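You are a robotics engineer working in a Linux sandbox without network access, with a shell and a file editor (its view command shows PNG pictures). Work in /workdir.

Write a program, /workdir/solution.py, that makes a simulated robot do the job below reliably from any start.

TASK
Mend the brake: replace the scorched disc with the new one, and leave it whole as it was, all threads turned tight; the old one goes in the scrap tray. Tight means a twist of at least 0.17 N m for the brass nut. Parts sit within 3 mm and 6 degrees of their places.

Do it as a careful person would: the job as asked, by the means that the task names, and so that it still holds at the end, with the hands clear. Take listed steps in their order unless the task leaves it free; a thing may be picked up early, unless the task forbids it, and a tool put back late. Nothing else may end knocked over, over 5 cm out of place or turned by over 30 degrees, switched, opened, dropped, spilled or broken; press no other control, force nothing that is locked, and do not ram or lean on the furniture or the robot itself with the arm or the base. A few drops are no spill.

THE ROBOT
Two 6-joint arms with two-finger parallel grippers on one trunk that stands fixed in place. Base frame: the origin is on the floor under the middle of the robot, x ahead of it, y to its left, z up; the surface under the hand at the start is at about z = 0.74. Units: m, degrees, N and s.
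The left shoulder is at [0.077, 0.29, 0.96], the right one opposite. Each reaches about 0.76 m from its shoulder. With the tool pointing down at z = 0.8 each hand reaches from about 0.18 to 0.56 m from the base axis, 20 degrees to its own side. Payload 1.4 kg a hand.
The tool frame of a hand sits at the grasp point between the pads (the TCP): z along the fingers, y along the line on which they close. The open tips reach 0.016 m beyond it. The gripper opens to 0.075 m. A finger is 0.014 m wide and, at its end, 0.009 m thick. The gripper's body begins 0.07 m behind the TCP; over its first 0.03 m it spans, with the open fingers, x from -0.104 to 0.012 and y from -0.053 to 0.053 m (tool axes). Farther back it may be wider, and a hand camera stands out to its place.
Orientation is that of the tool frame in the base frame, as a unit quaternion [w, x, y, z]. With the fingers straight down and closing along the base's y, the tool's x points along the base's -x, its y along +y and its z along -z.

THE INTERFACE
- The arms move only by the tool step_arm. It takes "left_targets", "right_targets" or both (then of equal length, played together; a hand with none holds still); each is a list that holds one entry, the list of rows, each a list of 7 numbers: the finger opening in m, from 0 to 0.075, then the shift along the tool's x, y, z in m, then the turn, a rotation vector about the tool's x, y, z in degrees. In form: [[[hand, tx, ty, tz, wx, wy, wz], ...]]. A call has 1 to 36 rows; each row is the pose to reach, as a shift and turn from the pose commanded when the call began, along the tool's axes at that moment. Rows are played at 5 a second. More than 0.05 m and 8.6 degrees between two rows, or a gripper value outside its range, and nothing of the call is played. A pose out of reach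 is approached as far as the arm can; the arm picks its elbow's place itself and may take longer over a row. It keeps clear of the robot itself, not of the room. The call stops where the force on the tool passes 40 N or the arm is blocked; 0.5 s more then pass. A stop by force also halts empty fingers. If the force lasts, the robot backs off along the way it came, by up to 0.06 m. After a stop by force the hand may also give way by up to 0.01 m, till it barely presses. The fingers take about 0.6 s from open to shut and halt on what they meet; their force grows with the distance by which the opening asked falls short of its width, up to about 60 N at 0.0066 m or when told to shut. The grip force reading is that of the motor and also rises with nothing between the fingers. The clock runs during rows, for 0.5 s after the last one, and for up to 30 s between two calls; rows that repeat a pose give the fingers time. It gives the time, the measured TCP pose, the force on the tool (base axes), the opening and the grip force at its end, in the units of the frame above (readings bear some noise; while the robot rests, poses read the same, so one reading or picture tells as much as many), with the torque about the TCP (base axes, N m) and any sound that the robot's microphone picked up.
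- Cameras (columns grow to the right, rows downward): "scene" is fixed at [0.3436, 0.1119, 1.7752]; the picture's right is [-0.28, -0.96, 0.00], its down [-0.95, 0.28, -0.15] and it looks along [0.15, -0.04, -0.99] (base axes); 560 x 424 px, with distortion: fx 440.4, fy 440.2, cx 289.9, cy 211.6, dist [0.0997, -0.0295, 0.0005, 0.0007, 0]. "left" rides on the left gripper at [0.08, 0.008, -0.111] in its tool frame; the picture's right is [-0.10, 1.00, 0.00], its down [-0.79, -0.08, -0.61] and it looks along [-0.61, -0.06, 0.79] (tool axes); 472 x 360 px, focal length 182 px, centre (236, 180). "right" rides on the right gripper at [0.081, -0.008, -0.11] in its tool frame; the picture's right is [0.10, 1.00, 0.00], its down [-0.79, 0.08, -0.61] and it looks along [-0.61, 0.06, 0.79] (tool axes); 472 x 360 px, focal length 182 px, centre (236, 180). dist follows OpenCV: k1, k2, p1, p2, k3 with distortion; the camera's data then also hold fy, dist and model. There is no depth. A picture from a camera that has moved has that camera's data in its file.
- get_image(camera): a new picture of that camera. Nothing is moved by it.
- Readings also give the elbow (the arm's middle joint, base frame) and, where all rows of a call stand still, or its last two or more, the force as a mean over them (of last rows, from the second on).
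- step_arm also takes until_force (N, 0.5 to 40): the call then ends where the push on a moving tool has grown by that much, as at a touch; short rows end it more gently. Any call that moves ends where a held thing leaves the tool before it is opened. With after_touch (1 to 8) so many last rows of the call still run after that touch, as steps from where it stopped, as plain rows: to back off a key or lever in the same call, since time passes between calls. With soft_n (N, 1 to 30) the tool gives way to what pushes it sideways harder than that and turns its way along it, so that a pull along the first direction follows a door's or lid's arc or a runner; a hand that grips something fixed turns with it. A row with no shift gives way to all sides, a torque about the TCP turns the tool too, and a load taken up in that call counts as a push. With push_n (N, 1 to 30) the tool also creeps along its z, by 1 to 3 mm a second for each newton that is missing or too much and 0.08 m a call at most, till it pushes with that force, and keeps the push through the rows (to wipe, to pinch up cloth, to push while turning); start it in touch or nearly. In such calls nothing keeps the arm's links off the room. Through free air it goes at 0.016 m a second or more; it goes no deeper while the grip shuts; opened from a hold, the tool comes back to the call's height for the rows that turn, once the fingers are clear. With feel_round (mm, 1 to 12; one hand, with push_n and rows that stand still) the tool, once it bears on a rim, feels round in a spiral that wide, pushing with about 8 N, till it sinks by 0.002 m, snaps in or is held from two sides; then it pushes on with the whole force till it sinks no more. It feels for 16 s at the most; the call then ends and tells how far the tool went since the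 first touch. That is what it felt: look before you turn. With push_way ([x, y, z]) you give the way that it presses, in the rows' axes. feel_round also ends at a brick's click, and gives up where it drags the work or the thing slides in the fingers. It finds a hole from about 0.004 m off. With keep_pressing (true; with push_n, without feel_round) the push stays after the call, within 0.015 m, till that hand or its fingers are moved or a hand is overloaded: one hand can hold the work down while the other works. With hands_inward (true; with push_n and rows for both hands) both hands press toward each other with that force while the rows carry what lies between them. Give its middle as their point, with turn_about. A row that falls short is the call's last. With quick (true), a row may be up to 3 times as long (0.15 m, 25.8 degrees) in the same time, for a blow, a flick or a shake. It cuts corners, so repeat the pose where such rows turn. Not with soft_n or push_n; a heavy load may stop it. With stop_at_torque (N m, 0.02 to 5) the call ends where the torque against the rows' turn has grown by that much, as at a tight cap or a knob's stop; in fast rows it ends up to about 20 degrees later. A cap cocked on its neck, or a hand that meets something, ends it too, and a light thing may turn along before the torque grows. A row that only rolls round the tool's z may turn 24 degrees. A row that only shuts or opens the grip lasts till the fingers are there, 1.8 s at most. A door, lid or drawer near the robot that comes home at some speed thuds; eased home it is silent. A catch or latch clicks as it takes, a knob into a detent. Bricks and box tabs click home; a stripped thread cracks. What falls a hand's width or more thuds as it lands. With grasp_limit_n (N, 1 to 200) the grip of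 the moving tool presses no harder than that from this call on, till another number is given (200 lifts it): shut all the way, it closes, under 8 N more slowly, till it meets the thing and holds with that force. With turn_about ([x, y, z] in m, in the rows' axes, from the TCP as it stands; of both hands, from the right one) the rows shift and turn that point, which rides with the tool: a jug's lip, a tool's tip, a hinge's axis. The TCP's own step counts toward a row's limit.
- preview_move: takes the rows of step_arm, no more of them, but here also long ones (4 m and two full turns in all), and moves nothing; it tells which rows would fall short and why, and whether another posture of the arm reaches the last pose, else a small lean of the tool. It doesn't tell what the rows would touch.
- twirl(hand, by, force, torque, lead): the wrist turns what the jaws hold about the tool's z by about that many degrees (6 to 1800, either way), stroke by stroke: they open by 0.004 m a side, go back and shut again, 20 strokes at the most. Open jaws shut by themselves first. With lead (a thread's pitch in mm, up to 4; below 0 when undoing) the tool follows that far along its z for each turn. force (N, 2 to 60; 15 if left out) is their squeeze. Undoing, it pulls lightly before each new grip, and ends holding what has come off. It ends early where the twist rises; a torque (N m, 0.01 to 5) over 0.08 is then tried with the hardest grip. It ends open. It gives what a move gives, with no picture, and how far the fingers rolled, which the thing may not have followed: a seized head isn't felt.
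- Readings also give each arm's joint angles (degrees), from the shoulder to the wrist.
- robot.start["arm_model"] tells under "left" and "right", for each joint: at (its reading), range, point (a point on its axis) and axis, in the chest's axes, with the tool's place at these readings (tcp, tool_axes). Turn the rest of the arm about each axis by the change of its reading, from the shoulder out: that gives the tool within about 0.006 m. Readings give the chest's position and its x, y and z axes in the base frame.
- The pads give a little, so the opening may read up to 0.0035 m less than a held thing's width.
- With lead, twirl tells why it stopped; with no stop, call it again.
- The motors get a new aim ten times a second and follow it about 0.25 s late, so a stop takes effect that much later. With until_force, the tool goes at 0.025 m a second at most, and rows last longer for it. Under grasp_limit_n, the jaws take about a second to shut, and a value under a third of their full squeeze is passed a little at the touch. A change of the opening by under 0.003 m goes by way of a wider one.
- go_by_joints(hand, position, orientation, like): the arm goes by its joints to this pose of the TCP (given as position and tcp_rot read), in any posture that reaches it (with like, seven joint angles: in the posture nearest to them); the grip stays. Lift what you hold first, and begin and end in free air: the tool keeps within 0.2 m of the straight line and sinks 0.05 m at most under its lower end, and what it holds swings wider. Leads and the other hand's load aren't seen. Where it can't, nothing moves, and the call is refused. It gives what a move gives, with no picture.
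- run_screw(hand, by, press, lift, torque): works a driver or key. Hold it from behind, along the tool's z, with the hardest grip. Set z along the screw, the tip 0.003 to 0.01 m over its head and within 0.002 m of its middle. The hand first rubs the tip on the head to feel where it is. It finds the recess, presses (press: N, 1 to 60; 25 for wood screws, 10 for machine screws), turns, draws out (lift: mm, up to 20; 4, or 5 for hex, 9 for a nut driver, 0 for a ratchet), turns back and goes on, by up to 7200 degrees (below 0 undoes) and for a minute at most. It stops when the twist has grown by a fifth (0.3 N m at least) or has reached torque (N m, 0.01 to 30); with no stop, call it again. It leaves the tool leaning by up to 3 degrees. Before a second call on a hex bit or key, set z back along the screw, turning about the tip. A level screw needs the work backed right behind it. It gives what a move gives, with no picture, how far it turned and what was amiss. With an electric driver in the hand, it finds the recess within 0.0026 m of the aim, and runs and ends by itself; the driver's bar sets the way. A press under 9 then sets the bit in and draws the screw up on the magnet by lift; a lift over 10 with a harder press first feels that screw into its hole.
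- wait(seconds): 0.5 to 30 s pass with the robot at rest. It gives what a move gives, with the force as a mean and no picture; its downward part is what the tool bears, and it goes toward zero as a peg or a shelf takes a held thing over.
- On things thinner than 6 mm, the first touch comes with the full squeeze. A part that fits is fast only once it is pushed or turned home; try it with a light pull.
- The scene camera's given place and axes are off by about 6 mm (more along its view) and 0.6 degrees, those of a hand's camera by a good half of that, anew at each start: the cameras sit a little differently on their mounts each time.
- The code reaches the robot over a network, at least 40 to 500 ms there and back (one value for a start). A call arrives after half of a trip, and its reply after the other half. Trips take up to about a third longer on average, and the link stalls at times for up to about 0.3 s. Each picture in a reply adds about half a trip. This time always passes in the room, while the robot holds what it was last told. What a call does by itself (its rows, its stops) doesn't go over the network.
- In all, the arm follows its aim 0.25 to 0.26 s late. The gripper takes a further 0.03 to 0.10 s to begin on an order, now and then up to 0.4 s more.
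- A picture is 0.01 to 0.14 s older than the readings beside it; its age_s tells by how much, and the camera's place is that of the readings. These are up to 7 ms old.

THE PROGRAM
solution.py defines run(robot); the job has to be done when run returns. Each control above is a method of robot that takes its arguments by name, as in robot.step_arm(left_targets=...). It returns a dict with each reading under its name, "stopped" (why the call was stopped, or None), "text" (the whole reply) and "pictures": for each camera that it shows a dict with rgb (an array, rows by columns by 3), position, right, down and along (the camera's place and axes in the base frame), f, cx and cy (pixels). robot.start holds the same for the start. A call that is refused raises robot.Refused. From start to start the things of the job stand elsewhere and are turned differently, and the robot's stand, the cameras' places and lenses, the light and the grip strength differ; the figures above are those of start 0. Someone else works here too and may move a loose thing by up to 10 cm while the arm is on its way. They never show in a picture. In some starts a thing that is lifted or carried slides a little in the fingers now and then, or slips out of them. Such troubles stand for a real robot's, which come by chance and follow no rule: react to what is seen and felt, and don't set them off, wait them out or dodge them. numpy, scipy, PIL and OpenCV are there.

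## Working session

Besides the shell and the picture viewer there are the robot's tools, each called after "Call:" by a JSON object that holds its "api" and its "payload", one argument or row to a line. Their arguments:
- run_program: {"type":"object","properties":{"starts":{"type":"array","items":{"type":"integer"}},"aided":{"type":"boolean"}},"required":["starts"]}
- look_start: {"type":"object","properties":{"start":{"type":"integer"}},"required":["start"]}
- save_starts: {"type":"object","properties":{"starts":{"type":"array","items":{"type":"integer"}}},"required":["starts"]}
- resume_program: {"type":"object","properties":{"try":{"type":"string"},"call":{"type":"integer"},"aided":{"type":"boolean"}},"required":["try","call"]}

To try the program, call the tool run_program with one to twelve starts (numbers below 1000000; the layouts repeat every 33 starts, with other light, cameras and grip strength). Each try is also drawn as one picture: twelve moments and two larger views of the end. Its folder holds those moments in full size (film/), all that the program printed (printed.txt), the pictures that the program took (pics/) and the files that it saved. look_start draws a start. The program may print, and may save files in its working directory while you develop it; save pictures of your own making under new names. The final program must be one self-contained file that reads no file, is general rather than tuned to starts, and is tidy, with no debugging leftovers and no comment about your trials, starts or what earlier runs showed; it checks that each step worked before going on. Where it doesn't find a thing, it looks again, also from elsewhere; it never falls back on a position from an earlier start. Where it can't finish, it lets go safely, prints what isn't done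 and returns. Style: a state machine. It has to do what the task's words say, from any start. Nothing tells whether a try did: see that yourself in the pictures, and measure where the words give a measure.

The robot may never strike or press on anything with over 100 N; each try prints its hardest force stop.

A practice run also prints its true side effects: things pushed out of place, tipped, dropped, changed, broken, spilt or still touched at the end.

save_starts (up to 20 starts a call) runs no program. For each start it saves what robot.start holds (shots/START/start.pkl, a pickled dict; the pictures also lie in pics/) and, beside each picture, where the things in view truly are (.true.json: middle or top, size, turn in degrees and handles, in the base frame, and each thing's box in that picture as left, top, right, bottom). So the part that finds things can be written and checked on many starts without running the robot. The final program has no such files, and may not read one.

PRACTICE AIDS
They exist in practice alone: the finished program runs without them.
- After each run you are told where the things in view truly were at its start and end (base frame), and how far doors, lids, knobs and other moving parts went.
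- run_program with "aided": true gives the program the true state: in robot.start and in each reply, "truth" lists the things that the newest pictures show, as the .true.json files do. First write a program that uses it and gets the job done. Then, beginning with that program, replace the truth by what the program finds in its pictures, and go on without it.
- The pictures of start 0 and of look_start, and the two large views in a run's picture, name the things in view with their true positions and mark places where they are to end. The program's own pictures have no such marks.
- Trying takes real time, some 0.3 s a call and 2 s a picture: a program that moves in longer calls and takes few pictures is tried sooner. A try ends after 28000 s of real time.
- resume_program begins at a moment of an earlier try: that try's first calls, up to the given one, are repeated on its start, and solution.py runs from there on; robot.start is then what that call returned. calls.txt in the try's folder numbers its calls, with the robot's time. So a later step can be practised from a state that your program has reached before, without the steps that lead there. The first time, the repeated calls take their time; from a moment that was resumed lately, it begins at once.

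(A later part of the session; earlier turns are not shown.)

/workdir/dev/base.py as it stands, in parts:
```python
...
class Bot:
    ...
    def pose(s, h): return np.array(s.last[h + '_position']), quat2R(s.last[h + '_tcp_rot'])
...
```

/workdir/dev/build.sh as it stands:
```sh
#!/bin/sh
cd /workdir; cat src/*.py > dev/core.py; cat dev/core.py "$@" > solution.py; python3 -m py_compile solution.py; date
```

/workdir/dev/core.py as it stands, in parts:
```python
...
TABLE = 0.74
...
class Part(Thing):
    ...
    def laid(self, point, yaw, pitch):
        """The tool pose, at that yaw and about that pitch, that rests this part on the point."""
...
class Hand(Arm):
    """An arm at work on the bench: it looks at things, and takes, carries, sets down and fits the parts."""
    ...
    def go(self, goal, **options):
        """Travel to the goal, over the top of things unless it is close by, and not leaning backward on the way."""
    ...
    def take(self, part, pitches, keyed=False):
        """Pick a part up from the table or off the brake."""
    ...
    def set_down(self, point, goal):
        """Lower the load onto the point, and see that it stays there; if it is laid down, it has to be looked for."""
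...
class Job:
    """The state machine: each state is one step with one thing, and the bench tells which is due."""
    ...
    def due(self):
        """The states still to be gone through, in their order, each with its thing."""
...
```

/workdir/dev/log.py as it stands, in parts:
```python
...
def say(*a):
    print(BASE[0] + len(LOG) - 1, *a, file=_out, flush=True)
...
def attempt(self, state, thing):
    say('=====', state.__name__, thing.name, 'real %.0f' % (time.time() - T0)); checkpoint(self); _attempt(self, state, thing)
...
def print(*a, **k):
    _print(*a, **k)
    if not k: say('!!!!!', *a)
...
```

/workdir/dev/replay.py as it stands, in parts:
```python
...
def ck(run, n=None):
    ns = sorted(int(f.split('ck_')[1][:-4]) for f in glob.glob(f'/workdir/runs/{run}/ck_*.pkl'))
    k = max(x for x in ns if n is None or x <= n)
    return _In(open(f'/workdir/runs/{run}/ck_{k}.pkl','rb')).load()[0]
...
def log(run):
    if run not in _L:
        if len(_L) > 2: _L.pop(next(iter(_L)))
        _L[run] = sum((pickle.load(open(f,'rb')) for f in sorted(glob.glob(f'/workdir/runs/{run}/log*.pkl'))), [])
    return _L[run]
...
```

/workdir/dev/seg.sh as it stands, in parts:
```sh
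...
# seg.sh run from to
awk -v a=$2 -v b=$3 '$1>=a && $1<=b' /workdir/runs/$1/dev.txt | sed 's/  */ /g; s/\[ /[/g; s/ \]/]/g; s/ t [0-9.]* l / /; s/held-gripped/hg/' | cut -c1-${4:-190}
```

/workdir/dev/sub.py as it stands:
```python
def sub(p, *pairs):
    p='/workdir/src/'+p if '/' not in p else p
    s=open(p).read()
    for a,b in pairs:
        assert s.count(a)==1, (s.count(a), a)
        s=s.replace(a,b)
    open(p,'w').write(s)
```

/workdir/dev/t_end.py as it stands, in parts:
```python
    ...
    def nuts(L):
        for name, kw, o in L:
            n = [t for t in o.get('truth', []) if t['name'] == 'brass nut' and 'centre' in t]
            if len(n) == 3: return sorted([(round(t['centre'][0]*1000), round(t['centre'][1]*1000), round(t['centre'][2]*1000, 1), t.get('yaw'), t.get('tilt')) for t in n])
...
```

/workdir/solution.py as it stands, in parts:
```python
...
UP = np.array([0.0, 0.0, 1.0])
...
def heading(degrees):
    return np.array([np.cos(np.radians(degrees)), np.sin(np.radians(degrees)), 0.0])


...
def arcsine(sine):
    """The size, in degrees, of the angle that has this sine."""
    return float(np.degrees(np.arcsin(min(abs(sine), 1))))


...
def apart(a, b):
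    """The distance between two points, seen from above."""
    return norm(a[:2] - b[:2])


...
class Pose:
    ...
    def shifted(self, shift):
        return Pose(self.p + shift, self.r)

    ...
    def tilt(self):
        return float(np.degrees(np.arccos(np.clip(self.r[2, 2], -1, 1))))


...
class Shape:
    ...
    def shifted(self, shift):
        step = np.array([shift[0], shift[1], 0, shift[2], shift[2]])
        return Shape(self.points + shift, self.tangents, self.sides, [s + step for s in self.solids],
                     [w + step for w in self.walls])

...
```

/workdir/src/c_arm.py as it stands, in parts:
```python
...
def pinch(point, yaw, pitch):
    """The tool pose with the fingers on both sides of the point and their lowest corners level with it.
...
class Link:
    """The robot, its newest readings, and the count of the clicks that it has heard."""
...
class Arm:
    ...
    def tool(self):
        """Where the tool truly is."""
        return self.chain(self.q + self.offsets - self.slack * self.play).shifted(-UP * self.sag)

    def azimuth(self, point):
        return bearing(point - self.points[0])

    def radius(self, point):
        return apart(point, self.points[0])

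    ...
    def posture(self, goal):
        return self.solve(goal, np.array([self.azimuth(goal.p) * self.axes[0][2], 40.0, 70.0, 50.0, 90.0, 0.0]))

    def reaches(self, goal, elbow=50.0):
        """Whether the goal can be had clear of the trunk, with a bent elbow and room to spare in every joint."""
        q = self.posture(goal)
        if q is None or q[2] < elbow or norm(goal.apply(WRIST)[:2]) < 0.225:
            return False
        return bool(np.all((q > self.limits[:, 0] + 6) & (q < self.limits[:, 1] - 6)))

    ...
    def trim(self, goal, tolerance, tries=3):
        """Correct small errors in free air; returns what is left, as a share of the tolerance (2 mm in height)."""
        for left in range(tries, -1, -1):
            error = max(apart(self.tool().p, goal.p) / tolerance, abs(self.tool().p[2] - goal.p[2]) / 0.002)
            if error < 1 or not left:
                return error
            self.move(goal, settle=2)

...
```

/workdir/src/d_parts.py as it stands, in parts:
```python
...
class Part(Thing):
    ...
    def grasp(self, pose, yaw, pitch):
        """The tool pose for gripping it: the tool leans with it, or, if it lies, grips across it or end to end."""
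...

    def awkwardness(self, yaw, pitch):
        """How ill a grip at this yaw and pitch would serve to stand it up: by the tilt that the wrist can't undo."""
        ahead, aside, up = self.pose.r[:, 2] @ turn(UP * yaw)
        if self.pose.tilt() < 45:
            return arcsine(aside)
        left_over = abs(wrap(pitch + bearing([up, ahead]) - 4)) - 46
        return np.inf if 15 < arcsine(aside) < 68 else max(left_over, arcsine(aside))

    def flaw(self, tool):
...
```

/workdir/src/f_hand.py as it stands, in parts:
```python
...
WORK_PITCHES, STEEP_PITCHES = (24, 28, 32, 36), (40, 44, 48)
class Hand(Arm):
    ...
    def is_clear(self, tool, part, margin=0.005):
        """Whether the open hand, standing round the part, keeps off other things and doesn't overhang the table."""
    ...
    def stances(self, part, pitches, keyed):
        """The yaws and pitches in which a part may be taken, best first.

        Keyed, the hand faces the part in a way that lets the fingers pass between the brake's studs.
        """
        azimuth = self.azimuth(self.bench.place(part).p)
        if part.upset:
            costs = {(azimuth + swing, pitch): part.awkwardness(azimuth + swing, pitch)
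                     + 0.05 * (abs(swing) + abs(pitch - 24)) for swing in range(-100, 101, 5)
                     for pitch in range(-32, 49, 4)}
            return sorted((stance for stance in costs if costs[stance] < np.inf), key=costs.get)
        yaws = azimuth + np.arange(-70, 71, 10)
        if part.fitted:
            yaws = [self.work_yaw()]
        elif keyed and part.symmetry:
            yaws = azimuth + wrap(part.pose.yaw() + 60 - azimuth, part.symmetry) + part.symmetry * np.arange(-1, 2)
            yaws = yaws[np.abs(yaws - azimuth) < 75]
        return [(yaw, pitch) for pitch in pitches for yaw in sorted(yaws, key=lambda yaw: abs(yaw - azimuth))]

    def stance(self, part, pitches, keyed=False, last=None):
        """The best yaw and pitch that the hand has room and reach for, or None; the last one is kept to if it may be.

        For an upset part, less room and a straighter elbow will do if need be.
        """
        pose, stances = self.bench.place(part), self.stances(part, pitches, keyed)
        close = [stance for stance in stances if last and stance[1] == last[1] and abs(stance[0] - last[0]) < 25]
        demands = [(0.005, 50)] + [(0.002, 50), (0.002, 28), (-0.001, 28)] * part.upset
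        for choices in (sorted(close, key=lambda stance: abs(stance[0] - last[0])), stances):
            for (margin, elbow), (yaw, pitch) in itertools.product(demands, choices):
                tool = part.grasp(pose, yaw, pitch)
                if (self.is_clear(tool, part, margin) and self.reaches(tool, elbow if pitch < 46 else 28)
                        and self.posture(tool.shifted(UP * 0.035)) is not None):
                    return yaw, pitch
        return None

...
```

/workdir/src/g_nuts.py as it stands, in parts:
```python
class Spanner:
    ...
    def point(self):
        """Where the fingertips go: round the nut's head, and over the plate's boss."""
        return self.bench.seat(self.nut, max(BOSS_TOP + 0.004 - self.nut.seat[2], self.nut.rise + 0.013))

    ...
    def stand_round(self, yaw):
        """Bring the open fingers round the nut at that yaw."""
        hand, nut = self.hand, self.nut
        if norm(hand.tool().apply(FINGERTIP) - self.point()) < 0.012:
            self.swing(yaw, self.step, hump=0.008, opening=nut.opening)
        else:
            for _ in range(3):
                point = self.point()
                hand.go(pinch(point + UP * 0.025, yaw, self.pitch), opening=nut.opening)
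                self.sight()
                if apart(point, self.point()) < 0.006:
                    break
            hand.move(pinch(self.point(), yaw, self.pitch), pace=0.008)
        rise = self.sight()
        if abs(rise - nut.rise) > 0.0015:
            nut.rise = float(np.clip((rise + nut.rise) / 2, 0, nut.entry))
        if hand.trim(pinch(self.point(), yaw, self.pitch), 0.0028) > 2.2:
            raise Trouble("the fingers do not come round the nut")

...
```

View /workdir/runs/032_start376/pics/304_left.png

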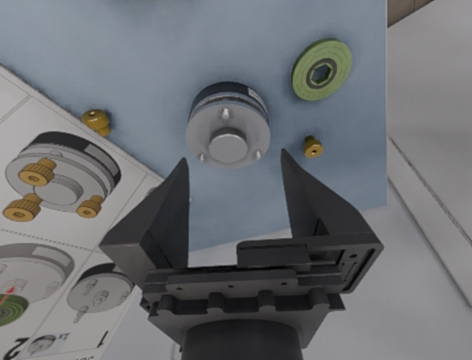

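```bash
cd /workdir/dev; export OMP_NUM_THREADS=1; python3 - <<'E'
from sub import sub
sub('d_parts.py',
('''    def awkwardness(self, yaw, pitch):
''','''    def slant(self, yaw):
        """By how many degrees a grip at this yaw is too much askew, so that it would turn the part as it lies."""
        if not self.upset or self.pose.tilt() < 45:
            return 0.0
        aside = arcsine(self.pose.r[:, 2] @ heading(yaw + 90))
        return max(0.0, min(aside - 15, 68 - aside))

    def awkwardness(self, yaw, pitch):
'''),
("        return np.inf if 15 < arcsine(aside) < 68 else max(left_over, arcsine(aside))\n",
 "        return self.slant(yaw) or max(left_over, arcsine(aside))\n"))
sub('f_hand.py',
("            return sorted((stance for stance in costs if costs[stance] < np.inf), key=costs.get)\n",
 "            return sorted(costs, key=costs.get)\n"),
("        For an upset part, less room and a straighter elbow will do if need be.\n",
 "        For an upset part, less room, a straighter elbow and at last a grip askew will do if need be.\n"),
('''        for choices in (sorted(close, key=lambda stance: abs(stance[0] - last[0])), stances):
            for (margin''','''        close.sort(key=lambda stance: abs(stance[0] - last[0]))
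        for askew, choices in itertools.product((False, True), (close, stances)):
            choices = [stance for stance in choices if bool(part.slant(stance[0])) == askew]
            for (margin'''))
sub('c_arm.py',
('''        """Correct small errors in free air; returns what is left, as a share of the tolerance (2 mm in height)."""
        for left in range(tries, -1, -1):
            error = max(apart(self.tool().p, goal.p) / tolerance, abs(self.tool().p[2] - goal.p[2]) / 0.002)
''','''        """Correct small errors in free air; returns the rest as a share of the tolerance (2 mm or more in height)."""
        for left in range(tries, -1, -1):
            here = self.tool().p
            error = max(apart(here, goal.p) / tolerance, abs(here[2] - goal.p[2]) / max(tolerance, 0.002))
'''))
sub('g_nuts.py',
("hand.trim(pinch(self.point(), yaw, self.pitch), 0.0028) > 2.2","hand.trim(pinch(self.point() + UP * 0.001, yaw, self.pitch), 0.003) > 2.2"))
E
./build.sh; awk 'length>120' ../solution.py; cat > t_376.py <<'E'
from replay import *
J=ck('032_start376'); A=J.left; B=J.bench
class R: start=log('032_start376')[0][2]
A.link=Link(R)
nut=next(n for n in B.nuts if n.upset); print(nut.pose.p,nut.pose.r[:,2],A.radius(nut.pose.p),A.azimuth(nut.pose.p))
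for yaw in A.azimuth(nut.pose.p)+np.arange(-40,50,10):
    print('%4.0f slant %2.0f'%(yaw,nut.slant(yaw)),' '.join('%d:%s%s%s'%(p,'c' if A.is_clear(nut.grasp(nut.pose,yaw,p),nut,-0.001) else '-','r' if A.reaches(nut.grasp(nut.pose,yaw,p),28) else '-','u' if A.posture(nut.grasp(nut.pose,yaw,p).shifted(UP*0.035)) is not None else '-') for p in (32,36,40,44,48)))
print(A.stance(nut,WORK_PITCHES))
E
python3 t_376.py; ls *.py | tr '\n' ' '; tail -n 22 log.py | cut -c1-200
```

```text
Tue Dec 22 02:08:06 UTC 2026
[0.6858 0.0863 0.7518] [-0.5041 -0.8633 -0.0247] 0.6612342513214872 -18.868053329096206
 -59 slant  7 32:c-- 36:c-- 40:c-- 44:c-- 48:c--
 -49 slant  0 32:c-- 36:--- 40:--- 44:--u 48:-ru
 -39 slant  0 32:--- 36:--- 40:--- 44:-ru 48:-ru
 -29 slant  0 32:--- 36:--- 40:-ru 44:-ru 48:-ru
 -19 slant  0 32:c-- 36:--- 40:-ru 44:-ru 48:-ru
  -9 slant  0 32:c-- 36:--- 40:--u 44:-ru 48:-ru
   1 slant  9 32:c-- 36:c-- 40:c-- 44:cru 48:cru
  11 slant 19 32:c-- 36:c-- 40:c-- 44:--- 48:-ru
  21 slant 24 32:c-- 36:c-- 40:c-- 44:c-- 48:c--
(-3.868053329096206, 48)
base.py base2.py core.py e1.py e10.py e2.py e3.py e4.py e4b.py e5.py e6.py e7.py e8.py e9.py fit0.py jt.py kin.py lay.py log.py mkset.py mkv.py mock.py mont.py ov.py ovl.py plot.py replay.py sub.py t1.py t2.py t3.py t4.py t5.py t6.py t7.py t_333.py t_376.py t_ac.py t_b.py t_bare.py t_c.py t_cal.py t_cal2.py t_cal3.py t_cal4.py t_cnt.py t_cor.py t_creep.py t_disc.py t_drop.py t_e2.py t_el.py t_elb.py t_end.py t_err.py t_first.py t_fs.py t_fs2.py t_gain.py t_gam.py t_gam2.py t_go.py t_hex.py t_hunt.py t_ik.py t_lag.py t_lag2.py t_lag3.py t_lag4.py t_lag5.py t_lag6.py t_lag7.py t_lift.py t_lift2.py t_mod.py t_oor.py t_pr.py t_prev.py t_pull.py t_py.py t_q.py t_reach.py t_reach2.py t_seq.py t_set.py t_shadow.py t_sit.py t_st.py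 t_st2.py t_st3.py t_st4.py t_stick.py t_tray.py t_tray2.py t_tray3.py t_tray4.py t_tray5.py t_trim.py t_v.py t_yaw.py v.py views.py x_prev.py x_res.py x_stat.py x_survey.py x_tq.py x_trim.py     _print(*a, **k)
    if not k: say('!!!!!', *a)
class _Out(pickle.Pickler):
    def persistent_id(self, o):
        if isinstance(o, Link): return 'Link()'
        if isinstance(o, type) and globals().get(o.__name__) is o and o.__module__ == Link.__module__: return o.__name__
        if isinstance(o, Shape): return next((n for n in ('BODY', 'PLATE', 'NUT', 'COLLAR', 'DISC', 'TRAY', 'SCORCHED') if o is globals()[n]), None)
def checkpoint(job):
    n = BASE[0] + len(LOG) - 1
    if LOG:
        with open('ck_%d.pkl' % n, 'wb') as f: _Out(f).dump((job, {k: v for k, v in job.link.readings.items() if k != 'pictures'}, None))
def restore(robot, run, n):
    link = Link(robot)
    class In(pickle.Unpickler):
        def persistent_load(self, pid): return link if pid == 'Link()' else globals()[pid]
    job, link.readings, _ = In(open('/workdir/runs/%s/ck_%d.pkl' % (run, n), 'rb')).load()
    BASE[0] = n; LOG.append(('start', {}, robot.start))
    return job
def main(robot): Job(robot).run()
def run(robot):
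    try: main(robot)
    finally: save()
```

```bash
cd /workdir/dev; cat > x_askew.py <<'E'


FORCE = [0]
_stances = Hand.stances
def stances(self, part, pitches, keyed):
    s = _stances(self, part, pitches, keyed)
    return [x for x in s if part.slant(x[0]) >= FORCE[0]] if FORCE[0] and part.upset and part.pose.tilt() > 45 else s
Hand.stances = stances
def main(robot):
    job = Job(robot); B = job.bench; A = job.left
    def until(stop):
        for _ in range(14):
            state, thing = job.due()[0]
            if state.__name__ in stop: return
            job.attempt(state, thing)
            if state.__name__ == 'stand_up': FORCE[0] = 0
    until(('unscrew',))
    nut = B.nuts[0]; job.attempt(job.unscrew, nut); until(('unscrew',))
    b = B.brake.pose.p
    for k, (place, slant) in enumerate(((b + [0.085, 0.11, 0], 8), (np.array([0.47, 0.33, TABLE]), 20), (b + [0.09, -0.085, 0], 0), (np.array([0.42, 0.36, TABLE]), 14))):
        say('######', k, place, slant)
        def lay(_):
            A.take(nut, [8, 12, 16, 20])
            tool = next(t for t in (nut.laid(place, A.azimuth(place) + s, 47) for s in (15, 25, 0, 35, -15)) if A.is_clear(t, nut) and A.reaches(t, 30))
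            A.go(tool.shifted(UP * 0.04)); A.set_down(place, tool)
        try: job.attempt(lay, nut)
        except StopIteration: say('no place')
        FORCE[0] = slant
        until(('unscrew',))
E
./build.sh dev/log.py dev/x_askew.py
```

```text
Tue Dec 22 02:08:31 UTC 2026
```

Call:
{"api": "run_program", "payload": {
  "starts": [343,339],
  "aided": true
}}

```text
start 343: the program ran to its end; ended at 766 s after 360 calls; force stops 0; side effects: none; picture: runs/033_start343/film.png
truly, at the start (base frame, m): new disc middle [0.446, 0.166, 0.744], turned -5.0 degrees; end plate middle [0.555, 0.16, 0.788], turned -90.0 degrees; brass nut middle [0.594, 0.16, 0.798], turned -90.0 degrees; brass nut middle [0.536, 0.194, 0.798], turned -90.0 degrees; brass nut middle [0.536, 0.126, 0.798], turned -90.0 degrees; scrap tray top [0.498, -0.026, 0.744], turned 106.0 degrees; scrap tray middle [0.498, -0.026, 0.754], turned 106.0 degrees; brake body middle [0.555, 0.16, 0.767], turned -90.0 degrees
truly, at the end (base frame, m): new disc middle [0.446, 0.166, 0.744], turned -5.0 degrees; end plate middle [0.555, 0.16, 0.788], turned -90.0 degrees; brass nut middle [0.594, 0.16, 0.798], turned -90.0 degrees; brass nut middle [0.536, 0.193, 0.798], turned -90.0 degrees; brass nut middle [0.469, 0.291, 0.753], turned -167.0 degrees; scrap tray top [0.498, -0.026, 0.744], turned 106.0 degrees; brake body middle [0.555, 0.16, 0.767], turned -90.0 degrees; scrap tray middle [0.498, -0.026, 0.754], turned 106.0 degrees; steel cycloid disc middle [0.484, -0.399, 0.744], turned -55.0 degrees; bronze cycloid disc middle [0.485, -0.499, 0.744], turned -75.0 degrees; brake leaflet middle [0.803, 0.05, 0.873], turned -97.0 degrees; output flange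 middle [0.585, -0.38, 0.769], turned -80.0 degrees; eccentric cam middle [0.575, -0.45, 0.744], turned 20.0 degrees; eccentric cam middle [0.575, -0.51, 0.744], turned -50.0 degrees

start 339: the program ran to its end; ended at 751 s after 347 calls; force stops 0; side effects: none; picture: runs/033_start339/film.png
truly, at the start (base frame, m): new disc middle [0.405, 0.21, 0.744], turned 159.0 degrees; end plate middle [0.505, 0.21, 0.788], turned -90.0 degrees; brass nut middle [0.544, 0.21, 0.798], turned -90.0 degrees; brass nut middle [0.486, 0.244, 0.798], turned -90.0 degrees; brass nut middle [0.486, 0.176, 0.798], turned -90.0 degrees; scrap tray top [0.432, -0.054, 0.744], turned -92.0 degrees; scrap tray middle [0.432, -0.054, 0.754], turned -92.0 degrees; brake body middle [0.505, 0.21, 0.767], turned -90.0 degrees; steel cycloid disc middle [0.434, -0.349, 0.744], turned -55.0 degrees
truly, at the end (base frame, m): new disc middle [0.405, 0.21, 0.744], turned 159.0 degrees; end plate middle [0.505, 0.21, 0.788], turned -90.0 degrees; brass nut middle [0.544, 0.21, 0.798], turned -90.0 degrees; brass nut middle [0.486, 0.244, 0.798], turned -90.0 degrees; brass nut middle [0.477, 0.341, 0.753], turned -138.0 degrees; scrap tray top [0.432, -0.054, 0.744], turned -92.0 degrees; brake body middle [0.505, 0.21, 0.767], turned -90.0 degrees; bronze cycloid disc middle [0.435, -0.449, 0.744], turned -75.0 degrees; steel cycloid disc middle [0.434, -0.349, 0.744], turned -55.0 degrees; eccentric cam middle [0.525, -0.4, 0.744], turned 20.0 degrees; eccentric cam middle [0.525, -0.46, 0.744], turned -50.0 degrees; output flange middle [0.535, -0.33, 0.769], turned -80.0 degrees; brake leaflet middle [0.779, 0.075, 0.873], turned -94.0 degrees; reducer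 base middle [0.495, -0.6, 0.761], turned -90.0 degrees; scrap tray middle [0.432, -0.054, 0.754], turned -92.0 degrees
stand_up: the fingers do not hold the nut
```

```bash
cd /workdir; for r in 033_start343 033_start339; do echo "## $r"; awk '/######/{f=1} f' runs/$r/dev.txt | grep -E "######|=====|!!!!!|regain|stance| load |grip<take|>>" | sed 's/  */ /g; s/held-gripped.*//; s/ t [0-9.]* l / /; s/F \[.*Mz/ /; s/real.*//' | awk '{k=$2$3} k!=p; {p=k}' | cut -c1-90 | tr '\n' ';' | sed 's/;[0-9]* ######/\n######/g; s/;[0-9]* /; /g'; echo; done
```

```text
## 033_start343
100 ###### 0 [0.634 0.2735 0.7402] 8; ===== lay nut ; grip<take<lay [520. 295. 770.6] y-1   -0.05 op 0.0233 31.6 ; load nut q [0.7 0.75] 521.1 294.4 824.2 y-65.9 t0.2 ; ===== hunt nut ; regain nut upset True fitted False; ===== stand_up nut ; stance left [-13. 24.] awk 11; grip<take<pass_on [617.5 267.1 758.5] y-13   -0.03 op 0.0255 31.3 ; load nut q [0.73 0.74] 642.6 269.7 827.3 y13.8 t71.3 ; ===== hunt nut ; regain nut upset True fitted False; ===== stand_up nut ; stance left [ 4. 48.] awk 1; grip<take<pass_on [440.1 291.8 758.5] y4   -0.05 op 0.023 31.9 ; load nut q [0.88 0.89] 469.5 292.9 835.4 y3.5 t87.1 
###### 1 [0.47 0.33 0.74] 20; ===== lay nut ; grip<take<lay [458. 295.9 769.4] y-0   -0.02 op 0.0226 31.6 ; load nut q [0.74 0.77] 463.0 295.6 827.2 y69.0 t0.6 ; ===== hunt nut ; regain nut upset True fitted False; ===== stand_up nut ; stance left [-25. 24.] awk 22; grip<take<pass_on [451.6 332.2 760.1] y-25   -0.04 op 0.0254 30.6 ; load nut q [0.65 0.81] 474.5 331.5 830.2 y7.5 t70.9 ; ===== hunt nut ; regain nut upset True fitted False; ===== stand_up nut ; stance left [-0. 48.] awk 1; grip<take<pass_on [439.9 296.1 758.6] y-0   0.02 op 0.0227 31.2 ; load nut q [0.85 0.86] 466.5 295.8 835.2 y0.2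 t85.7 
###### 2 [0.639 0.0785 0.7402] 0; ===== lay nut ; grip<take<lay [461.7 297.2 770.5] y-1   0.01 op 0.0229 31.5 ; load nut q [0.74 0.8 ] 464.3 297.4 823.9 y69.2 t0.6 ; ===== hunt nut ; regain nut upset True fitted False; ===== stand_up nut ; stance left [-6. 44.] awk 6; grip<take<pass_on [614. 80.6 761. ] y-6   -0.06 op 0.0226 30.5 ; load nut q [0.75 0.77] 638.6 79.2 832.7 y-6.4 t83.4 
###### 3 [0.42 0.36 0.74] 14; ===== lay nut ; grip<take<lay [459. 293.9 771.3] y-1   0.0 op 0.0228 31.8 ; load nut q [0.71 0.77] 458.9 295.5 825.1 y69.5 t0.4 ; ===== hunt nut ; regain nut upset True fitted False; ===== stand_up nut ; stance left [60. 24.] awk 15; grip<take<pass_on [405. 347.6 760.4] y60   -0.04 op 0.025 31.1 ; load nut q [0.74 0.75] 424.2 361.6 831.7 y29.4 t70.4 ; ===== hunt nut ; regain nut upset True fitted False; ===== stand_up nut ; stance left [-2. 48.] awk 1; grip<take<pass_on [438.3 287.6 756.7] y-2   -0.02 op 0.0229 31.7 ; load nut q [0.85 0.87] 465.7 284.8 835.7 y-1.6 t86.3 ;
## 033_start339
89 ###### 0 [0.5709 0.3187 0.7403] 8; ===== lay nut ; grip<take<lay [503.7 341.4 769.6] y5   0.09 op 0.0229 31.8 ; load nut q [0.71 0.73] 504.7 341.6 822.9 y-77.6 t0.3 ; ===== hunt nut ; regain nut upset True fitted False; ===== stand_up nut ; stance left [-38. 24.] awk 11; grip<take<pass_on [554.5 316.5 760.9] y-38   0.0 op 0.0306 31.2 ; !!!!! stand_up: the fingers do not hold the nut; ===== hunt nut ; regain nut upset True fitted False; ===== stand_up nut ; stance left [27. 48.] awk 4; grip<take<pass_on [545.4 300.2 758.5] y27   0.02 op 0.0224 31.7 ; load nut q [0.91 0.91] 567.6 313.1 832.7 y26.9 t85.4 
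###### 1 [0.47 0.33 0.74] 20; ===== lay nut ; grip<take<lay [456.8 341. 771.1] y6   0.0 op 0.0227 31.8 ; load nut q [0.73 0.75] 456.2 340.6 823.1 y75.5 t0.2 ; ===== hunt nut ; regain nut upset True fitted False; ===== stand_up nut ; stance left [65. 24.] awk 20; grip<take<pass_on [452.8 324.7 760.4] y60   -0.04 op 0.0245 30.6 ; load nut q [0.43 0.44] 465.4 337.3 829.7 y15.2 t67.5 ; ===== hunt nut ; regain nut upset True fitted False; ===== stand_up nut ; stance left [10. 48.] awk 1; grip<take<pass_on [444.5 328.9 756. ] y10   -0.05 op 0.0225 31.9 ; load nut q [0.91 0.91] 469.7 333.4 833.2 y8.8 t86.0 
###### 2 [0.5759 0.1237 0.7403] 0; ===== lay nut ; grip<take<lay [454.3 338.5 771.6] y5   0.04 op 0.0229 32.2 ; load nut q [0.7 0.73] 454.3 338.7 823.7 y76.4 t0.2 ; ===== hunt nut ; regain nut upset True fitted False; ===== stand_up nut ; stance left [-4. 32.] awk 0; grip<take<pass_on [561.5 124. 763.6] y-4   0.03 op 0.0224 32.1 ; load nut q [0.73 0.69] 579.8 124.6 828.7 y-5.7 t67.5 
###### 3 [0.42 0.36 0.74] 14; ===== lay nut ; grip<take<lay [457.4 340.5 770.9] y6   0.02 op 0.0226 31.8 ; load nut q [0.69 0.72] 457.3 340.8 823.8 y66.8 t0.3 ; ===== hunt nut ; regain nut upset True fitted False; ===== stand_up nut ; stance left [50. 24.] awk 14; grip<take<pass_on [400.2 352.9 760.7] y55   -0.06 op 0.025 31.2 ; load nut q [0.36 0.38] 415.4 365.3 828.2 y13.3 t70.0 ; ===== hunt nut ; regain nut upset True fitted False; ===== stand_up nut ; stance left [10. 48.] awk 1; grip<take<pass_on [443.7 329.7 756.7] y10   -0.07 op 0.0227 31.5 ; load nut q [0.89 0.89] 468.7 333.9 833.0 y9.4 t85.6 ;
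```

```bash
cd /workdir; rm -rf src_bak_0225; cp -r src src_bak_0225; dev/build.sh dev/log.py
```

```text
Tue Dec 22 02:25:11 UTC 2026
```

Call:
{"api": "run_program", "payload": {
  "starts": [347,349,350,351,352,354,355,356,357,358,360,361],
  "aided": true
}}

```text
start 347: the program ran to its end; ended at 1816 s after 740 calls; force stops 0; side effects: none; picture: runs/034_start347/film.png
truly, at the start (base frame, m): new disc middle [0.575, -0.056, 0.744], turned -121.0 degrees; end plate middle [0.505, 0.11, 0.788], turned -90.0 degrees; brass nut middle [0.544, 0.11, 0.798], turned -90.0 degrees; brass nut middle [0.485, 0.144, 0.798], turned -90.0 degrees; brass nut middle [0.485, 0.076, 0.798], turned -90.0 degrees; scrap tray top [0.637, -0.186, 0.744], turned -79.0 degrees; brake body middle [0.505, 0.11, 0.767], turned -90.0 degrees; scrap tray middle [0.637, -0.186, 0.754], turned -79.0 degrees; steel cycloid disc middle [0.434, -0.449, 0.744], turned -55.0 degrees; output flange middle [0.535, -0.43, 0.769], turned -80.0 degrees
truly, at the end (base frame, m): end plate middle [0.505, 0.11, 0.788], turned -91.0 degrees; brass nut middle [0.544, 0.109, 0.798], turned -77.0 degrees; brass nut middle [0.487, 0.144, 0.798], turned -106.0 degrees; brass nut middle [0.485, 0.077, 0.798], turned 6.0 degrees; scorched disc middle [0.639, -0.186, 0.748], turned -102.0 degrees; scrap tray top [0.637, -0.186, 0.744], turned -79.0 degrees; steel cycloid disc middle [0.434, -0.449, 0.744], turned -55.0 degrees; bronze cycloid disc middle [0.435, -0.549, 0.744], turned -75.0 degrees; output flange middle [0.535, -0.43, 0.769], turned -80.0 degrees; brake body middle [0.505, 0.11, 0.767], turned -91.0 degrees; eccentric cam middle [0.525, -0.5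, 0.744], turned 20.0 degrees; eccentric cam middle [0.525, -0.56, 0.744], turned -50.0 degrees
truly, parts that move: door lever turns from 0 (shut) to 40 (open) degrees: -0 at the start, -0 to -0 on the way, -0 at the end
fit: the new disc cannot be taken where it is
The brake is mended.

start 349: the program ran to its end; ended at 1465 s after 666 calls; force stops 0; side effects: none; picture: runs/034_start349/film.png
truly, at the start (base frame, m): new disc middle [0.412, -0.106, 0.744], turned -99.0 degrees; end plate middle [0.505, 0.16, 0.788], turned -90.0 degrees; brass nut middle [0.544, 0.16, 0.798], turned -90.0 degrees; brass nut middle [0.486, 0.194, 0.798], turned -90.0 degrees; brass nut middle [0.486, 0.126, 0.798], turned -90.0 degrees; scrap tray top [0.538, -0.068, 0.744], turned 28.0 degrees; brake body middle [0.505, 0.16, 0.767], turned -90.0 degrees; scrap tray middle [0.538, -0.068, 0.754], turned 28.0 degrees; steel cycloid disc middle [0.434, -0.399, 0.744], turned -55.0 degrees
truly, at the end (base frame, m): end plate middle [0.504, 0.159, 0.788], turned -90.0 degrees; brass nut middle [0.544, 0.16, 0.798], turned -48.0 degrees; brass nut middle [0.486, 0.194, 0.798], turned 19.0 degrees; brass nut middle [0.485, 0.126, 0.798], turned 10.0 degrees; scorched disc middle [0.535, -0.059, 0.748], turned -71.0 degrees; scrap tray top [0.538, -0.068, 0.744], turned 28.0 degrees; steel cycloid disc middle [0.434, -0.399, 0.744], turned -55.0 degrees; bronze cycloid disc middle [0.435, -0.499, 0.744], turned -75.0 degrees; brake body middle [0.505, 0.16, 0.767], turned -90.0 degrees; output flange middle [0.535, -0.38, 0.769], turned -80.0 degrees; eccentric cam middle [0.525, -0.45, 0.744], turned 20.0 degrees; eccentric cam middle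 [0.525, -0.51, 0.744], turned -50.0 degrees; reducer base middle [0.495, -0.65, 0.761], turned -90.0 degrees
fit: the left arm was stopped: stopped in row 14 (left hand): the held thing left the tool; the commanded pose is now the measured one
The brake is mended.

start 350: the program ran to its end; ended at 1784 s after 682 calls; force stops 0; side effects: none; picture: runs/034_start350/film.png
truly, at the start (base frame, m): new disc middle [0.456, -0.04, 0.744], turned 156.0 degrees; end plate middle [0.505, 0.11, 0.788], turned -90.0 degrees; brass nut middle [0.544, 0.11, 0.798], turned -90.0 degrees; brass nut middle [0.486, 0.144, 0.798], turned -90.0 degrees; brass nut middle [0.486, 0.076, 0.798], turned -90.0 degrees; scrap tray top [0.495, -0.186, 0.744], turned -118.0 degrees; brake body middle [0.505, 0.11, 0.767], turned -90.0 degrees; scrap tray middle [0.495, -0.186, 0.754], turned -118.0 degrees
truly, at the end (base frame, m): end plate middle [0.506, 0.111, 0.788], turned -93.0 degrees; brass nut middle [0.545, 0.109, 0.798], turned -64.0 degrees; brass nut middle [0.488, 0.145, 0.798], turned 39.0 degrees; brass nut middle [0.485, 0.078, 0.798], turned -131.0 degrees; scorched disc middle [0.493, -0.187, 0.748], turned -98.0 degrees; scrap tray top [0.495, -0.186, 0.744], turned -118.0 degrees; steel cycloid disc middle [0.434, -0.449, 0.744], turned -55.0 degrees; bronze cycloid disc middle [0.435, -0.549, 0.744], turned -75.0 degrees; output flange middle [0.535, -0.43, 0.769], turned -80.0 degrees; brake body middle [0.506, 0.11, 0.767], turned -93.0 degrees; eccentric cam middle [0.525, -0.5, 0.744], turned 20.0 degrees; eccentric cam middle [0.525, -0.56, 0.744], turned -50.0 degrees; scrap tray middle [0.495, -0.186, 0.754], turned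 -118.0 degrees
The brake is mended.

start 351: the program ran to its end; ended at 1450 s after 628 calls; force stops 0; side effects: none; picture: runs/034_start351/film.png
truly, at the start (base frame, m): new disc middle [0.522, 0.043, 0.744], turned -167.0 degrees; end plate middle [0.455, 0.21, 0.788], turned -90.0 degrees; brass nut middle [0.494, 0.21, 0.798], turned -90.0 degrees; brass nut middle [0.436, 0.244, 0.798], turned -90.0 degrees; brass nut middle [0.436, 0.176, 0.798], turned -90.0 degrees; scorched disc middle [0.455, 0.21, 0.774], turned -90.0 degrees; scrap tray top [0.479, -0.109, 0.744], turned -84.0 degrees; brake body middle [0.455, 0.21, 0.767], turned -90.0 degrees; scrap tray middle [0.479, -0.109, 0.754], turned -84.0 degrees; steel cycloid disc middle [0.384, -0.349, 0.744], turned -55.0 degrees; output flange middle [0.485, -0.33, 0.769], turned -80.0 degrees; brake leaflet middle [0.743, 0.212, 0.873], turned -93.0 degrees
truly, at the end (base frame, m): new disc middle [0.455, 0.21, 0.774], turned 149.0 degrees; end plate middle [0.455, 0.21, 0.788], turned -92.0 degrees; brass nut middle [0.494, 0.209, 0.798], turned 18.0 degrees; brass nut middle [0.437, 0.244, 0.798], turned 21.0 degrees; brass nut middle [0.434, 0.177, 0.798], turned 23.0 degrees; scorched disc middle [0.481, -0.107, 0.748], turned -73.0 degrees; scrap tray top [0.479, -0.109, 0.744], turned -84.0 degrees; bronze cycloid disc middle [0.385, -0.449, 0.744], turned -75.0 degrees; steel cycloid disc middle [0.384, -0.349, 0.744], turned -55.0 degrees; brake body middle [0.455, 0.21, 0.767], turned -92.0 degrees; output flange middle [0.485, -0.33, 0.769], turned -80.0 degrees; eccentric cam middle [0.475, -0.46, 0.744], turned -50.0 degrees; reducer base middle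 [0.445, -0.6, 0.761], turned -90.0 degrees; door lever middle [0.089, 0.672, 1.021], turned to -0.0 degrees (shut 0.0, open 40.0); reducer cover middle [0.59, -0.42, 0.75], turned -86.0 degrees; ball bearing middle [0.575, -0.56, 0.745], turned 180.0 degrees
truly, parts that move: door lever turns from 0 (shut) to 40 (open) degrees: -0 at the start, -0 to -0 on the way, -0 at the end
fit: the new disc is not where it was
The brake is mended.

start 352: the program ran to its end; ended at 1496 s after 635 calls; force stops 0; side effects: none; picture: runs/034_start352/film.png
truly, at the start (base frame, m): new disc middle [0.308, 0.044, 0.744], turned -37.0 degrees; end plate middle [0.405, 0.16, 0.788], turned -90.0 degrees; brass nut middle [0.444, 0.16, 0.798], turned -90.0 degrees; brass nut middle [0.386, 0.194, 0.798], turned -90.0 degrees; brass nut middle [0.386, 0.126, 0.798], turned -90.0 degrees; scrap tray top [0.463, -0.08, 0.744], turned -86.0 degrees; brake body middle [0.405, 0.16, 0.767], turned -90.0 degrees; scrap tray middle [0.463, -0.08, 0.754], turned -86.0 degrees; brake leaflet middle [0.685, 0.278, 0.873], turned -108.0 degrees; output flange middle [0.435, -0.38, 0.769], turned -80.0 degrees; steel cycloid disc middle [0.334, -0.399, 0.744], turned -55.0 degrees
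truly, at the end (base frame, m): end plate middle [0.405, 0.16, 0.788], turned -91.0 degrees; brass nut middle [0.444, 0.16, 0.798], turned 2.0 degrees; brass nut middle [0.386, 0.194, 0.798], turned 18.0 degrees; brass nut middle [0.385, 0.127, 0.798], turned 17.0 degrees; scorched disc middle [0.464, -0.081, 0.748], turned -75.0 degrees; scrap tray top [0.463, -0.08, 0.744], turned -86.0 degrees; steel cycloid disc middle [0.334, -0.399, 0.744], turned -55.0 degrees; bronze cycloid disc middle [0.335, -0.499, 0.744], turned -75.0 degrees; output flange middle [0.435, -0.38, 0.769], turned -80.0 degrees; brake body middle [0.405, 0.16, 0.767], turned -91.0 degrees; eccentric cam middle [0.425, -0.45, 0.744], turned 20.0 degrees; eccentric cam middle [0.425, -0.51, 0.744], turned -50.0 degrees; reducer base middle [0.395, -0.65, 0.761], turned -90.0 degrees; reducer cover middle [0.54, -0.47, 0.75], turned -86.0 degrees; ball bearing middle [0.525, -0.61, 0.745], turned 180.0 degrees; brake leaflet middle [0.685, 0.278, 0.873], turned -108.0 degrees
The brake is mended.

start 354: the program ran to its end; ended at 1788 s after 707 calls; force stops 0; side effects: none; picture: runs/034_start354/film.png
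truly, at the start (base frame, m): new disc middle [0.693, 0.056, 0.744], turned -101.0 degrees; end plate middle [0.505, 0.11, 0.788], turned -90.0 degrees; brass nut middle [0.544, 0.11, 0.798], turned -90.0 degrees; brass nut middle [0.486, 0.144, 0.798], turned -90.0 degrees; brass nut middle [0.486, 0.076, 0.798], turned -90.0 degrees; scrap tray top [0.62, -0.067, 0.744], turned -103.0 degrees; brake body middle [0.505, 0.11, 0.767], turned -90.0 degrees
truly, at the end (base frame, m): end plate middle [0.505, 0.111, 0.788], turned -93.0 degrees; brass nut middle [0.544, 0.108, 0.798], turned -49.0 degrees; brass nut middle [0.487, 0.145, 0.798], turned 21.0 degrees; brass nut middle [0.484, 0.078, 0.798], turned 18.0 degrees; scorched disc middle [0.618, -0.069, 0.748], turned -86.0 degrees; scrap tray top [0.62, -0.067, 0.744], turned -103.0 degrees; steel cycloid disc middle [0.434, -0.449, 0.744], turned -55.0 degrees; bronze cycloid disc middle [0.435, -0.549, 0.744], turned -75.0 degrees; brake body middle [0.505, 0.11, 0.767], turned -93.0 degrees; output flange middle [0.535, -0.43, 0.769], turned -80.0 degrees; eccentric cam middle [0.525, -0.5, 0.744], turned 20.0 degrees; eccentric cam middle [0.525, -0.56, 0.744], turned -50.0 degrees
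The brake is mended.

start 355: the program ran to its end; ended at 1771 s after 778 calls; force stops 0; side effects: none; picture: runs/034_start355/film.png
truly, at the start (base frame, m): new disc middle [0.538, 0.087, 0.744], turned -167.0 degrees; end plate middle [0.505, 0.21, 0.788], turned -90.0 degrees; brass nut middle [0.544, 0.21, 0.798], turned -90.0 degrees; brass nut middle [0.486, 0.244, 0.798], turned -90.0 degrees; brass nut middle [0.486, 0.176, 0.798], turned -90.0 degrees; scrap tray top [0.464, -0.05, 0.744], turned -88.0 degrees; brake body middle [0.505, 0.21, 0.767], turned -90.0 degrees; scrap tray middle [0.464, -0.05, 0.754], turned -88.0 degrees; steel cycloid disc middle [0.434, -0.349, 0.744], turned -55.0 degrees
truly, at the end (base frame, m): end plate middle [0.505, 0.21, 0.788], turned -92.0 degrees; brass nut middle [0.544, 0.209, 0.798], turned 119.0 degrees; brass nut middle [0.486, 0.244, 0.798], turned 132.0 degrees; brass nut middle [0.485, 0.176, 0.798], turned 22.0 degrees; scorched disc middle [0.466, -0.047, 0.748], turned -74.0 degrees; scrap tray top [0.464, -0.05, 0.744], turned -88.0 degrees; bronze cycloid disc middle [0.435, -0.449, 0.744], turned -75.0 degrees; steel cycloid disc middle [0.434, -0.349, 0.744], turned -55.0 degrees; brake body middle [0.505, 0.209, 0.767], turned -91.0 degrees; eccentric cam middle [0.525, -0.4, 0.744], turned 20.0 degrees; eccentric cam middle [0.525, -0.46, 0.744], turned -50.0 degrees; output flange middle [0.535, -0.33, 0.769], turned -80.0 degrees; reducer base middle [0.495, -0.6, 0.761], turned -90.0 degrees
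unscrew: the left arm was stopped: stopped in row 5 (left hand): the held thing left the tool; the commanded pose is now the measured one
unscrew: a nut is not on its stud
start: the left arm was stopped: stopped in row 9 (left hand): the held thing left the tool; the commanded pose is now the measured one
The brake is mended.

start 356: the program ran to its end; ended at 1567 s after 672 calls; force stops 0; side effects: none; picture: runs/034_start356/film.png
truly, at the start (base frame, m): new disc middle [0.626, 0.125, 0.744], turned -179.0 degrees; end plate middle [0.455, 0.16, 0.788], turned -90.0 degrees; brass nut middle [0.494, 0.16, 0.798], turned -90.0 degrees; brass nut middle [0.435, 0.194, 0.798], turned -90.0 degrees; brass nut middle [0.435, 0.126, 0.798], turned -90.0 degrees; scrap tray top [0.501, 0.005, 0.744], turned 103.0 degrees; brake body middle [0.455, 0.16, 0.767], turned -90.0 degrees; scrap tray middle [0.501, 0.005, 0.754], turned 103.0 degrees; steel cycloid disc middle [0.384, -0.399, 0.744], turned -55.0 degrees
truly, at the end (base frame, m): end plate middle [0.455, 0.161, 0.788], turned -92.0 degrees; brass nut middle [0.493, 0.159, 0.798], turned 23.0 degrees; brass nut middle [0.436, 0.195, 0.798], turned 118.0 degrees; brass nut middle [0.434, 0.127, 0.798], turned -73.0 degrees; scorched disc middle [0.501, 0.008, 0.748], turned -65.0 degrees; scrap tray top [0.501, 0.005, 0.744], turned 103.0 degrees; steel cycloid disc middle [0.384, -0.399, 0.744], turned -55.0 degrees; bronze cycloid disc middle [0.385, -0.499, 0.744], turned -75.0 degrees; brake body middle [0.455, 0.161, 0.767], turned -92.0 degrees; output flange middle [0.485, -0.38, 0.769], turned -80.0 degrees; eccentric cam middle [0.475, -0.45, 0.744], turned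 20.0 degrees; eccentric cam middle [0.475, -0.51, 0.744], turned -50.0 degrees; reducer base middle [0.445, -0.65, 0.761], turned -90.0 degrees; reducer cover middle [0.59, -0.47, 0.75], turned -86.0 degrees; scrap tray middle [0.501, 0.005, 0.754], turned 103.0 degrees
unscrew: the left arm was stopped: stopped in row 12 (left hand): the held thing left the tool; the commanded pose is now the measured one
start: the left arm was stopped: stopped in row 32 (left hand): the held thing left the tool; the commanded pose is now the measured one
The brake is mended.

start 357: the program ran to its end; ended at 1369 s after 605 calls; force stops 0; side effects: none; picture: runs/034_start357/film.png
truly, at the start (base frame, m): new disc middle [0.308, 0.048, 0.744], turned -168.0 degrees; end plate middle [0.455, 0.16, 0.788], turned -90.0 degrees; brass nut middle [0.494, 0.16, 0.798], turned -90.0 degrees; brass nut middle [0.435, 0.194, 0.798], turned -90.0 degrees; brass nut middle [0.435, 0.126, 0.798], turned -90.0 degrees; scrap tray top [0.402, -0.163, 0.744], turned -107.0 degrees; brake body middle [0.455, 0.16, 0.767], turned -90.0 degrees; scrap tray middle [0.402, -0.163, 0.754], turned -107.0 degrees; steel cycloid disc middle [0.384, -0.399, 0.744], turned -55.0 degrees; door lever middle [0.089, 0.622, 1.021], turned to -0.0 degrees (shut 0.0, open 40.0); output flange middle [0.485, -0.38, 0.769], turned -80.0 degrees
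truly, at the end (base frame, m): end plate middle [0.455, 0.161, 0.788], turned -89.0 degrees; brass nut middle [0.494, 0.161, 0.798], turned 17.0 degrees; brass nut middle [0.435, 0.195, 0.798], turned 11.0 degrees; brass nut middle [0.435, 0.127, 0.798], turned 23.0 degrees; scorched disc middle [0.41, -0.172, 0.748], turned -86.0 degrees; scrap tray top [0.402, -0.163, 0.744], turned -107.0 degrees; steel cycloid disc middle [0.384, -0.399, 0.744], turned -55.0 degrees; bronze cycloid disc middle [0.385, -0.499, 0.744], turned -75.0 degrees; brake body middle [0.455, 0.161, 0.767], turned -90.0 degrees; output flange middle [0.485, -0.38, 0.769], turned -80.0 degrees; eccentric cam middle [0.475, -0.45, 0.744], turned 20.0 degrees; eccentric cam middle [0.475, -0.51, 0.744], turned -50.0 degrees; door lever middle [0.089, 0.622, 1.021], turned to -0.0 degrees (shut 0.0, open 40.0); scrap tray middle [0.402, -0.163, 0.754], turned -107.0 degrees; reducer base middle [0.445, -0.65, 0.761], turned -90.0 degrees; reducer cover middle [0.59, -0.47, 0.75], turned -86.0 degrees
truly, parts that move: door lever turns from 0 (shut) to 40 (open) degrees: -0 at the start, -0 to -0 on the way, -0 at the end
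The brake is mended.

start 358: the program ran to its end; ended at 1750 s after 719 calls; force stops 0; side effects: none; picture: runs/034_start358/film.png
truly, at the start (base frame, m): new disc middle [0.456, -0.076, 0.744], turned -3.0 degrees; end plate middle [0.505, 0.11, 0.788], turned -90.0 degrees; brass nut middle [0.544, 0.11, 0.798], turned -90.0 degrees; brass nut middle [0.486, 0.144, 0.798], turned -90.0 degrees; brass nut middle [0.486, 0.076, 0.798], turned -90.0 degrees; scrap tray top [0.597, -0.169, 0.744], turned -65.0 degrees; brake body middle [0.505, 0.11, 0.767], turned -90.0 degrees; scrap tray middle [0.597, -0.169, 0.754], turned -65.0 degrees
truly, at the end (base frame, m): end plate middle [0.505, 0.111, 0.788], turned -91.0 degrees; brass nut middle [0.544, 0.11, 0.798], turned -42.0 degrees; brass nut middle [0.486, 0.145, 0.798], turned 16.0 degrees; brass nut middle [0.485, 0.077, 0.798], turned 19.0 degrees; scorched disc middle [0.597, -0.17, 0.748], turned -97.0 degrees; scrap tray top [0.597, -0.169, 0.744], turned -65.0 degrees; steel cycloid disc middle [0.434, -0.449, 0.744], turned -55.0 degrees; bronze cycloid disc middle [0.435, -0.549, 0.744], turned -75.0 degrees; brake body middle [0.505, 0.11, 0.767], turned -91.0 degrees; output flange middle [0.535, -0.43, 0.769], turned -80.0 degrees; eccentric cam middle [0.525, -0.5, 0.744], turned 20.0 degrees; eccentric cam middle [0.525, -0.56, 0.744], turned -50.0 degrees
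truly, parts that move: door lever turns from 0 (shut) to 40 (open) degrees: -0 at the start, -0 to -0 on the way, -0 at the end
The brake is mended.

start 360: the program ran to its end; ended at 1677 s after 702 calls; force stops 0; side effects: none; picture: runs/034_start360/film.png
truly, at the start (base frame, m): new disc middle [0.504, -0.034, 0.744], turned -101.0 degrees; end plate middle [0.505, 0.11, 0.788], turned -90.0 degrees; brass nut middle [0.544, 0.11, 0.798], turned -90.0 degrees; brass nut middle [0.486, 0.144, 0.798], turned -90.0 degrees; brass nut middle [0.486, 0.076, 0.798], turned -90.0 degrees; scrap tray top [0.616, -0.178, 0.744], turned -107.0 degrees; brake body middle [0.505, 0.11, 0.767], turned -90.0 degrees; scrap tray middle [0.616, -0.178, 0.754], turned -107.0 degrees
truly, at the end (base frame, m): end plate middle [0.506, 0.111, 0.788], turned -92.0 degrees; brass nut middle [0.545, 0.109, 0.798], turned -67.0 degrees; brass nut middle [0.488, 0.145, 0.798], turned 22.0 degrees; brass nut middle [0.485, 0.077, 0.798], turned -47.0 degrees; scorched disc middle [0.616, -0.179, 0.748], turned -102.0 degrees; scrap tray top [0.616, -0.178, 0.744], turned -107.0 degrees; steel cycloid disc middle [0.434, -0.449, 0.744], turned -55.0 degrees; bronze cycloid disc middle [0.435, -0.549, 0.744], turned -75.0 degrees; output flange middle [0.535, -0.43, 0.769], turned -80.0 degrees; brake body middle [0.506, 0.11, 0.767], turned -92.0 degrees; eccentric cam middle [0.525, -0.5, 0.744], turned 20.0 degrees; eccentric cam middle [0.525, -0.56, 0.744], turned -50.0 degrees
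The brake is mended.

start 361: the program ran to its end; ended at 1703 s after 695 calls; force stops 0; side effects: none; picture: runs/034_start361/film.png
truly, at the start (base frame, m): new disc middle [0.434, -0.212, 0.744], turned -104.0 degrees; end plate middle [0.505, 0.11, 0.788], turned -90.0 degrees; brass nut middle [0.544, 0.11, 0.798], turned -90.0 degrees; brass nut middle [0.486, 0.144, 0.798], turned -90.0 degrees; brass nut middle [0.486, 0.076, 0.798], turned -90.0 degrees; scrap tray top [0.542, -0.054, 0.744], turned -68.0 degrees; brake body middle [0.505, 0.11, 0.767], turned -90.0 degrees; scrap tray middle [0.542, -0.054, 0.754], turned -68.0 degrees; steel cycloid disc middle [0.434, -0.449, 0.744], turned -55.0 degrees; output flange middle [0.535, -0.43, 0.769], turned -80.0 degrees
truly, at the end (base frame, m): end plate middle [0.505, 0.111, 0.788], turned -91.0 degrees; brass nut middle [0.544, 0.11, 0.798], turned -45.0 degrees; brass nut middle [0.486, 0.144, 0.798], turned 23.0 degrees; brass nut middle [0.485, 0.077, 0.798], turned 17.0 degrees; scorched disc middle [0.542, -0.053, 0.748], turned -67.0 degrees; scrap tray top [0.541, -0.054, 0.744], turned -68.0 degrees; steel cycloid disc middle [0.434, -0.449, 0.744], turned -55.0 degrees; bronze cycloid disc middle [0.435, -0.549, 0.744], turned -75.0 degrees; output flange middle [0.535, -0.43, 0.769], turned -80.0 degrees; brake body middle [0.505, 0.11, 0.767], turned -90.0 degrees; eccentric cam middle [0.525, -0.5, 0.744], turned 20.0 degrees; eccentric cam middle [0.525, -0.56, 0.744], turned -50.0 degrees
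truly, parts that move: door lever turns from 0 (shut) to 40 (open) degrees: -0 at the start, -0 to -0 on the way, -0 at the end
The brake is mended.
```

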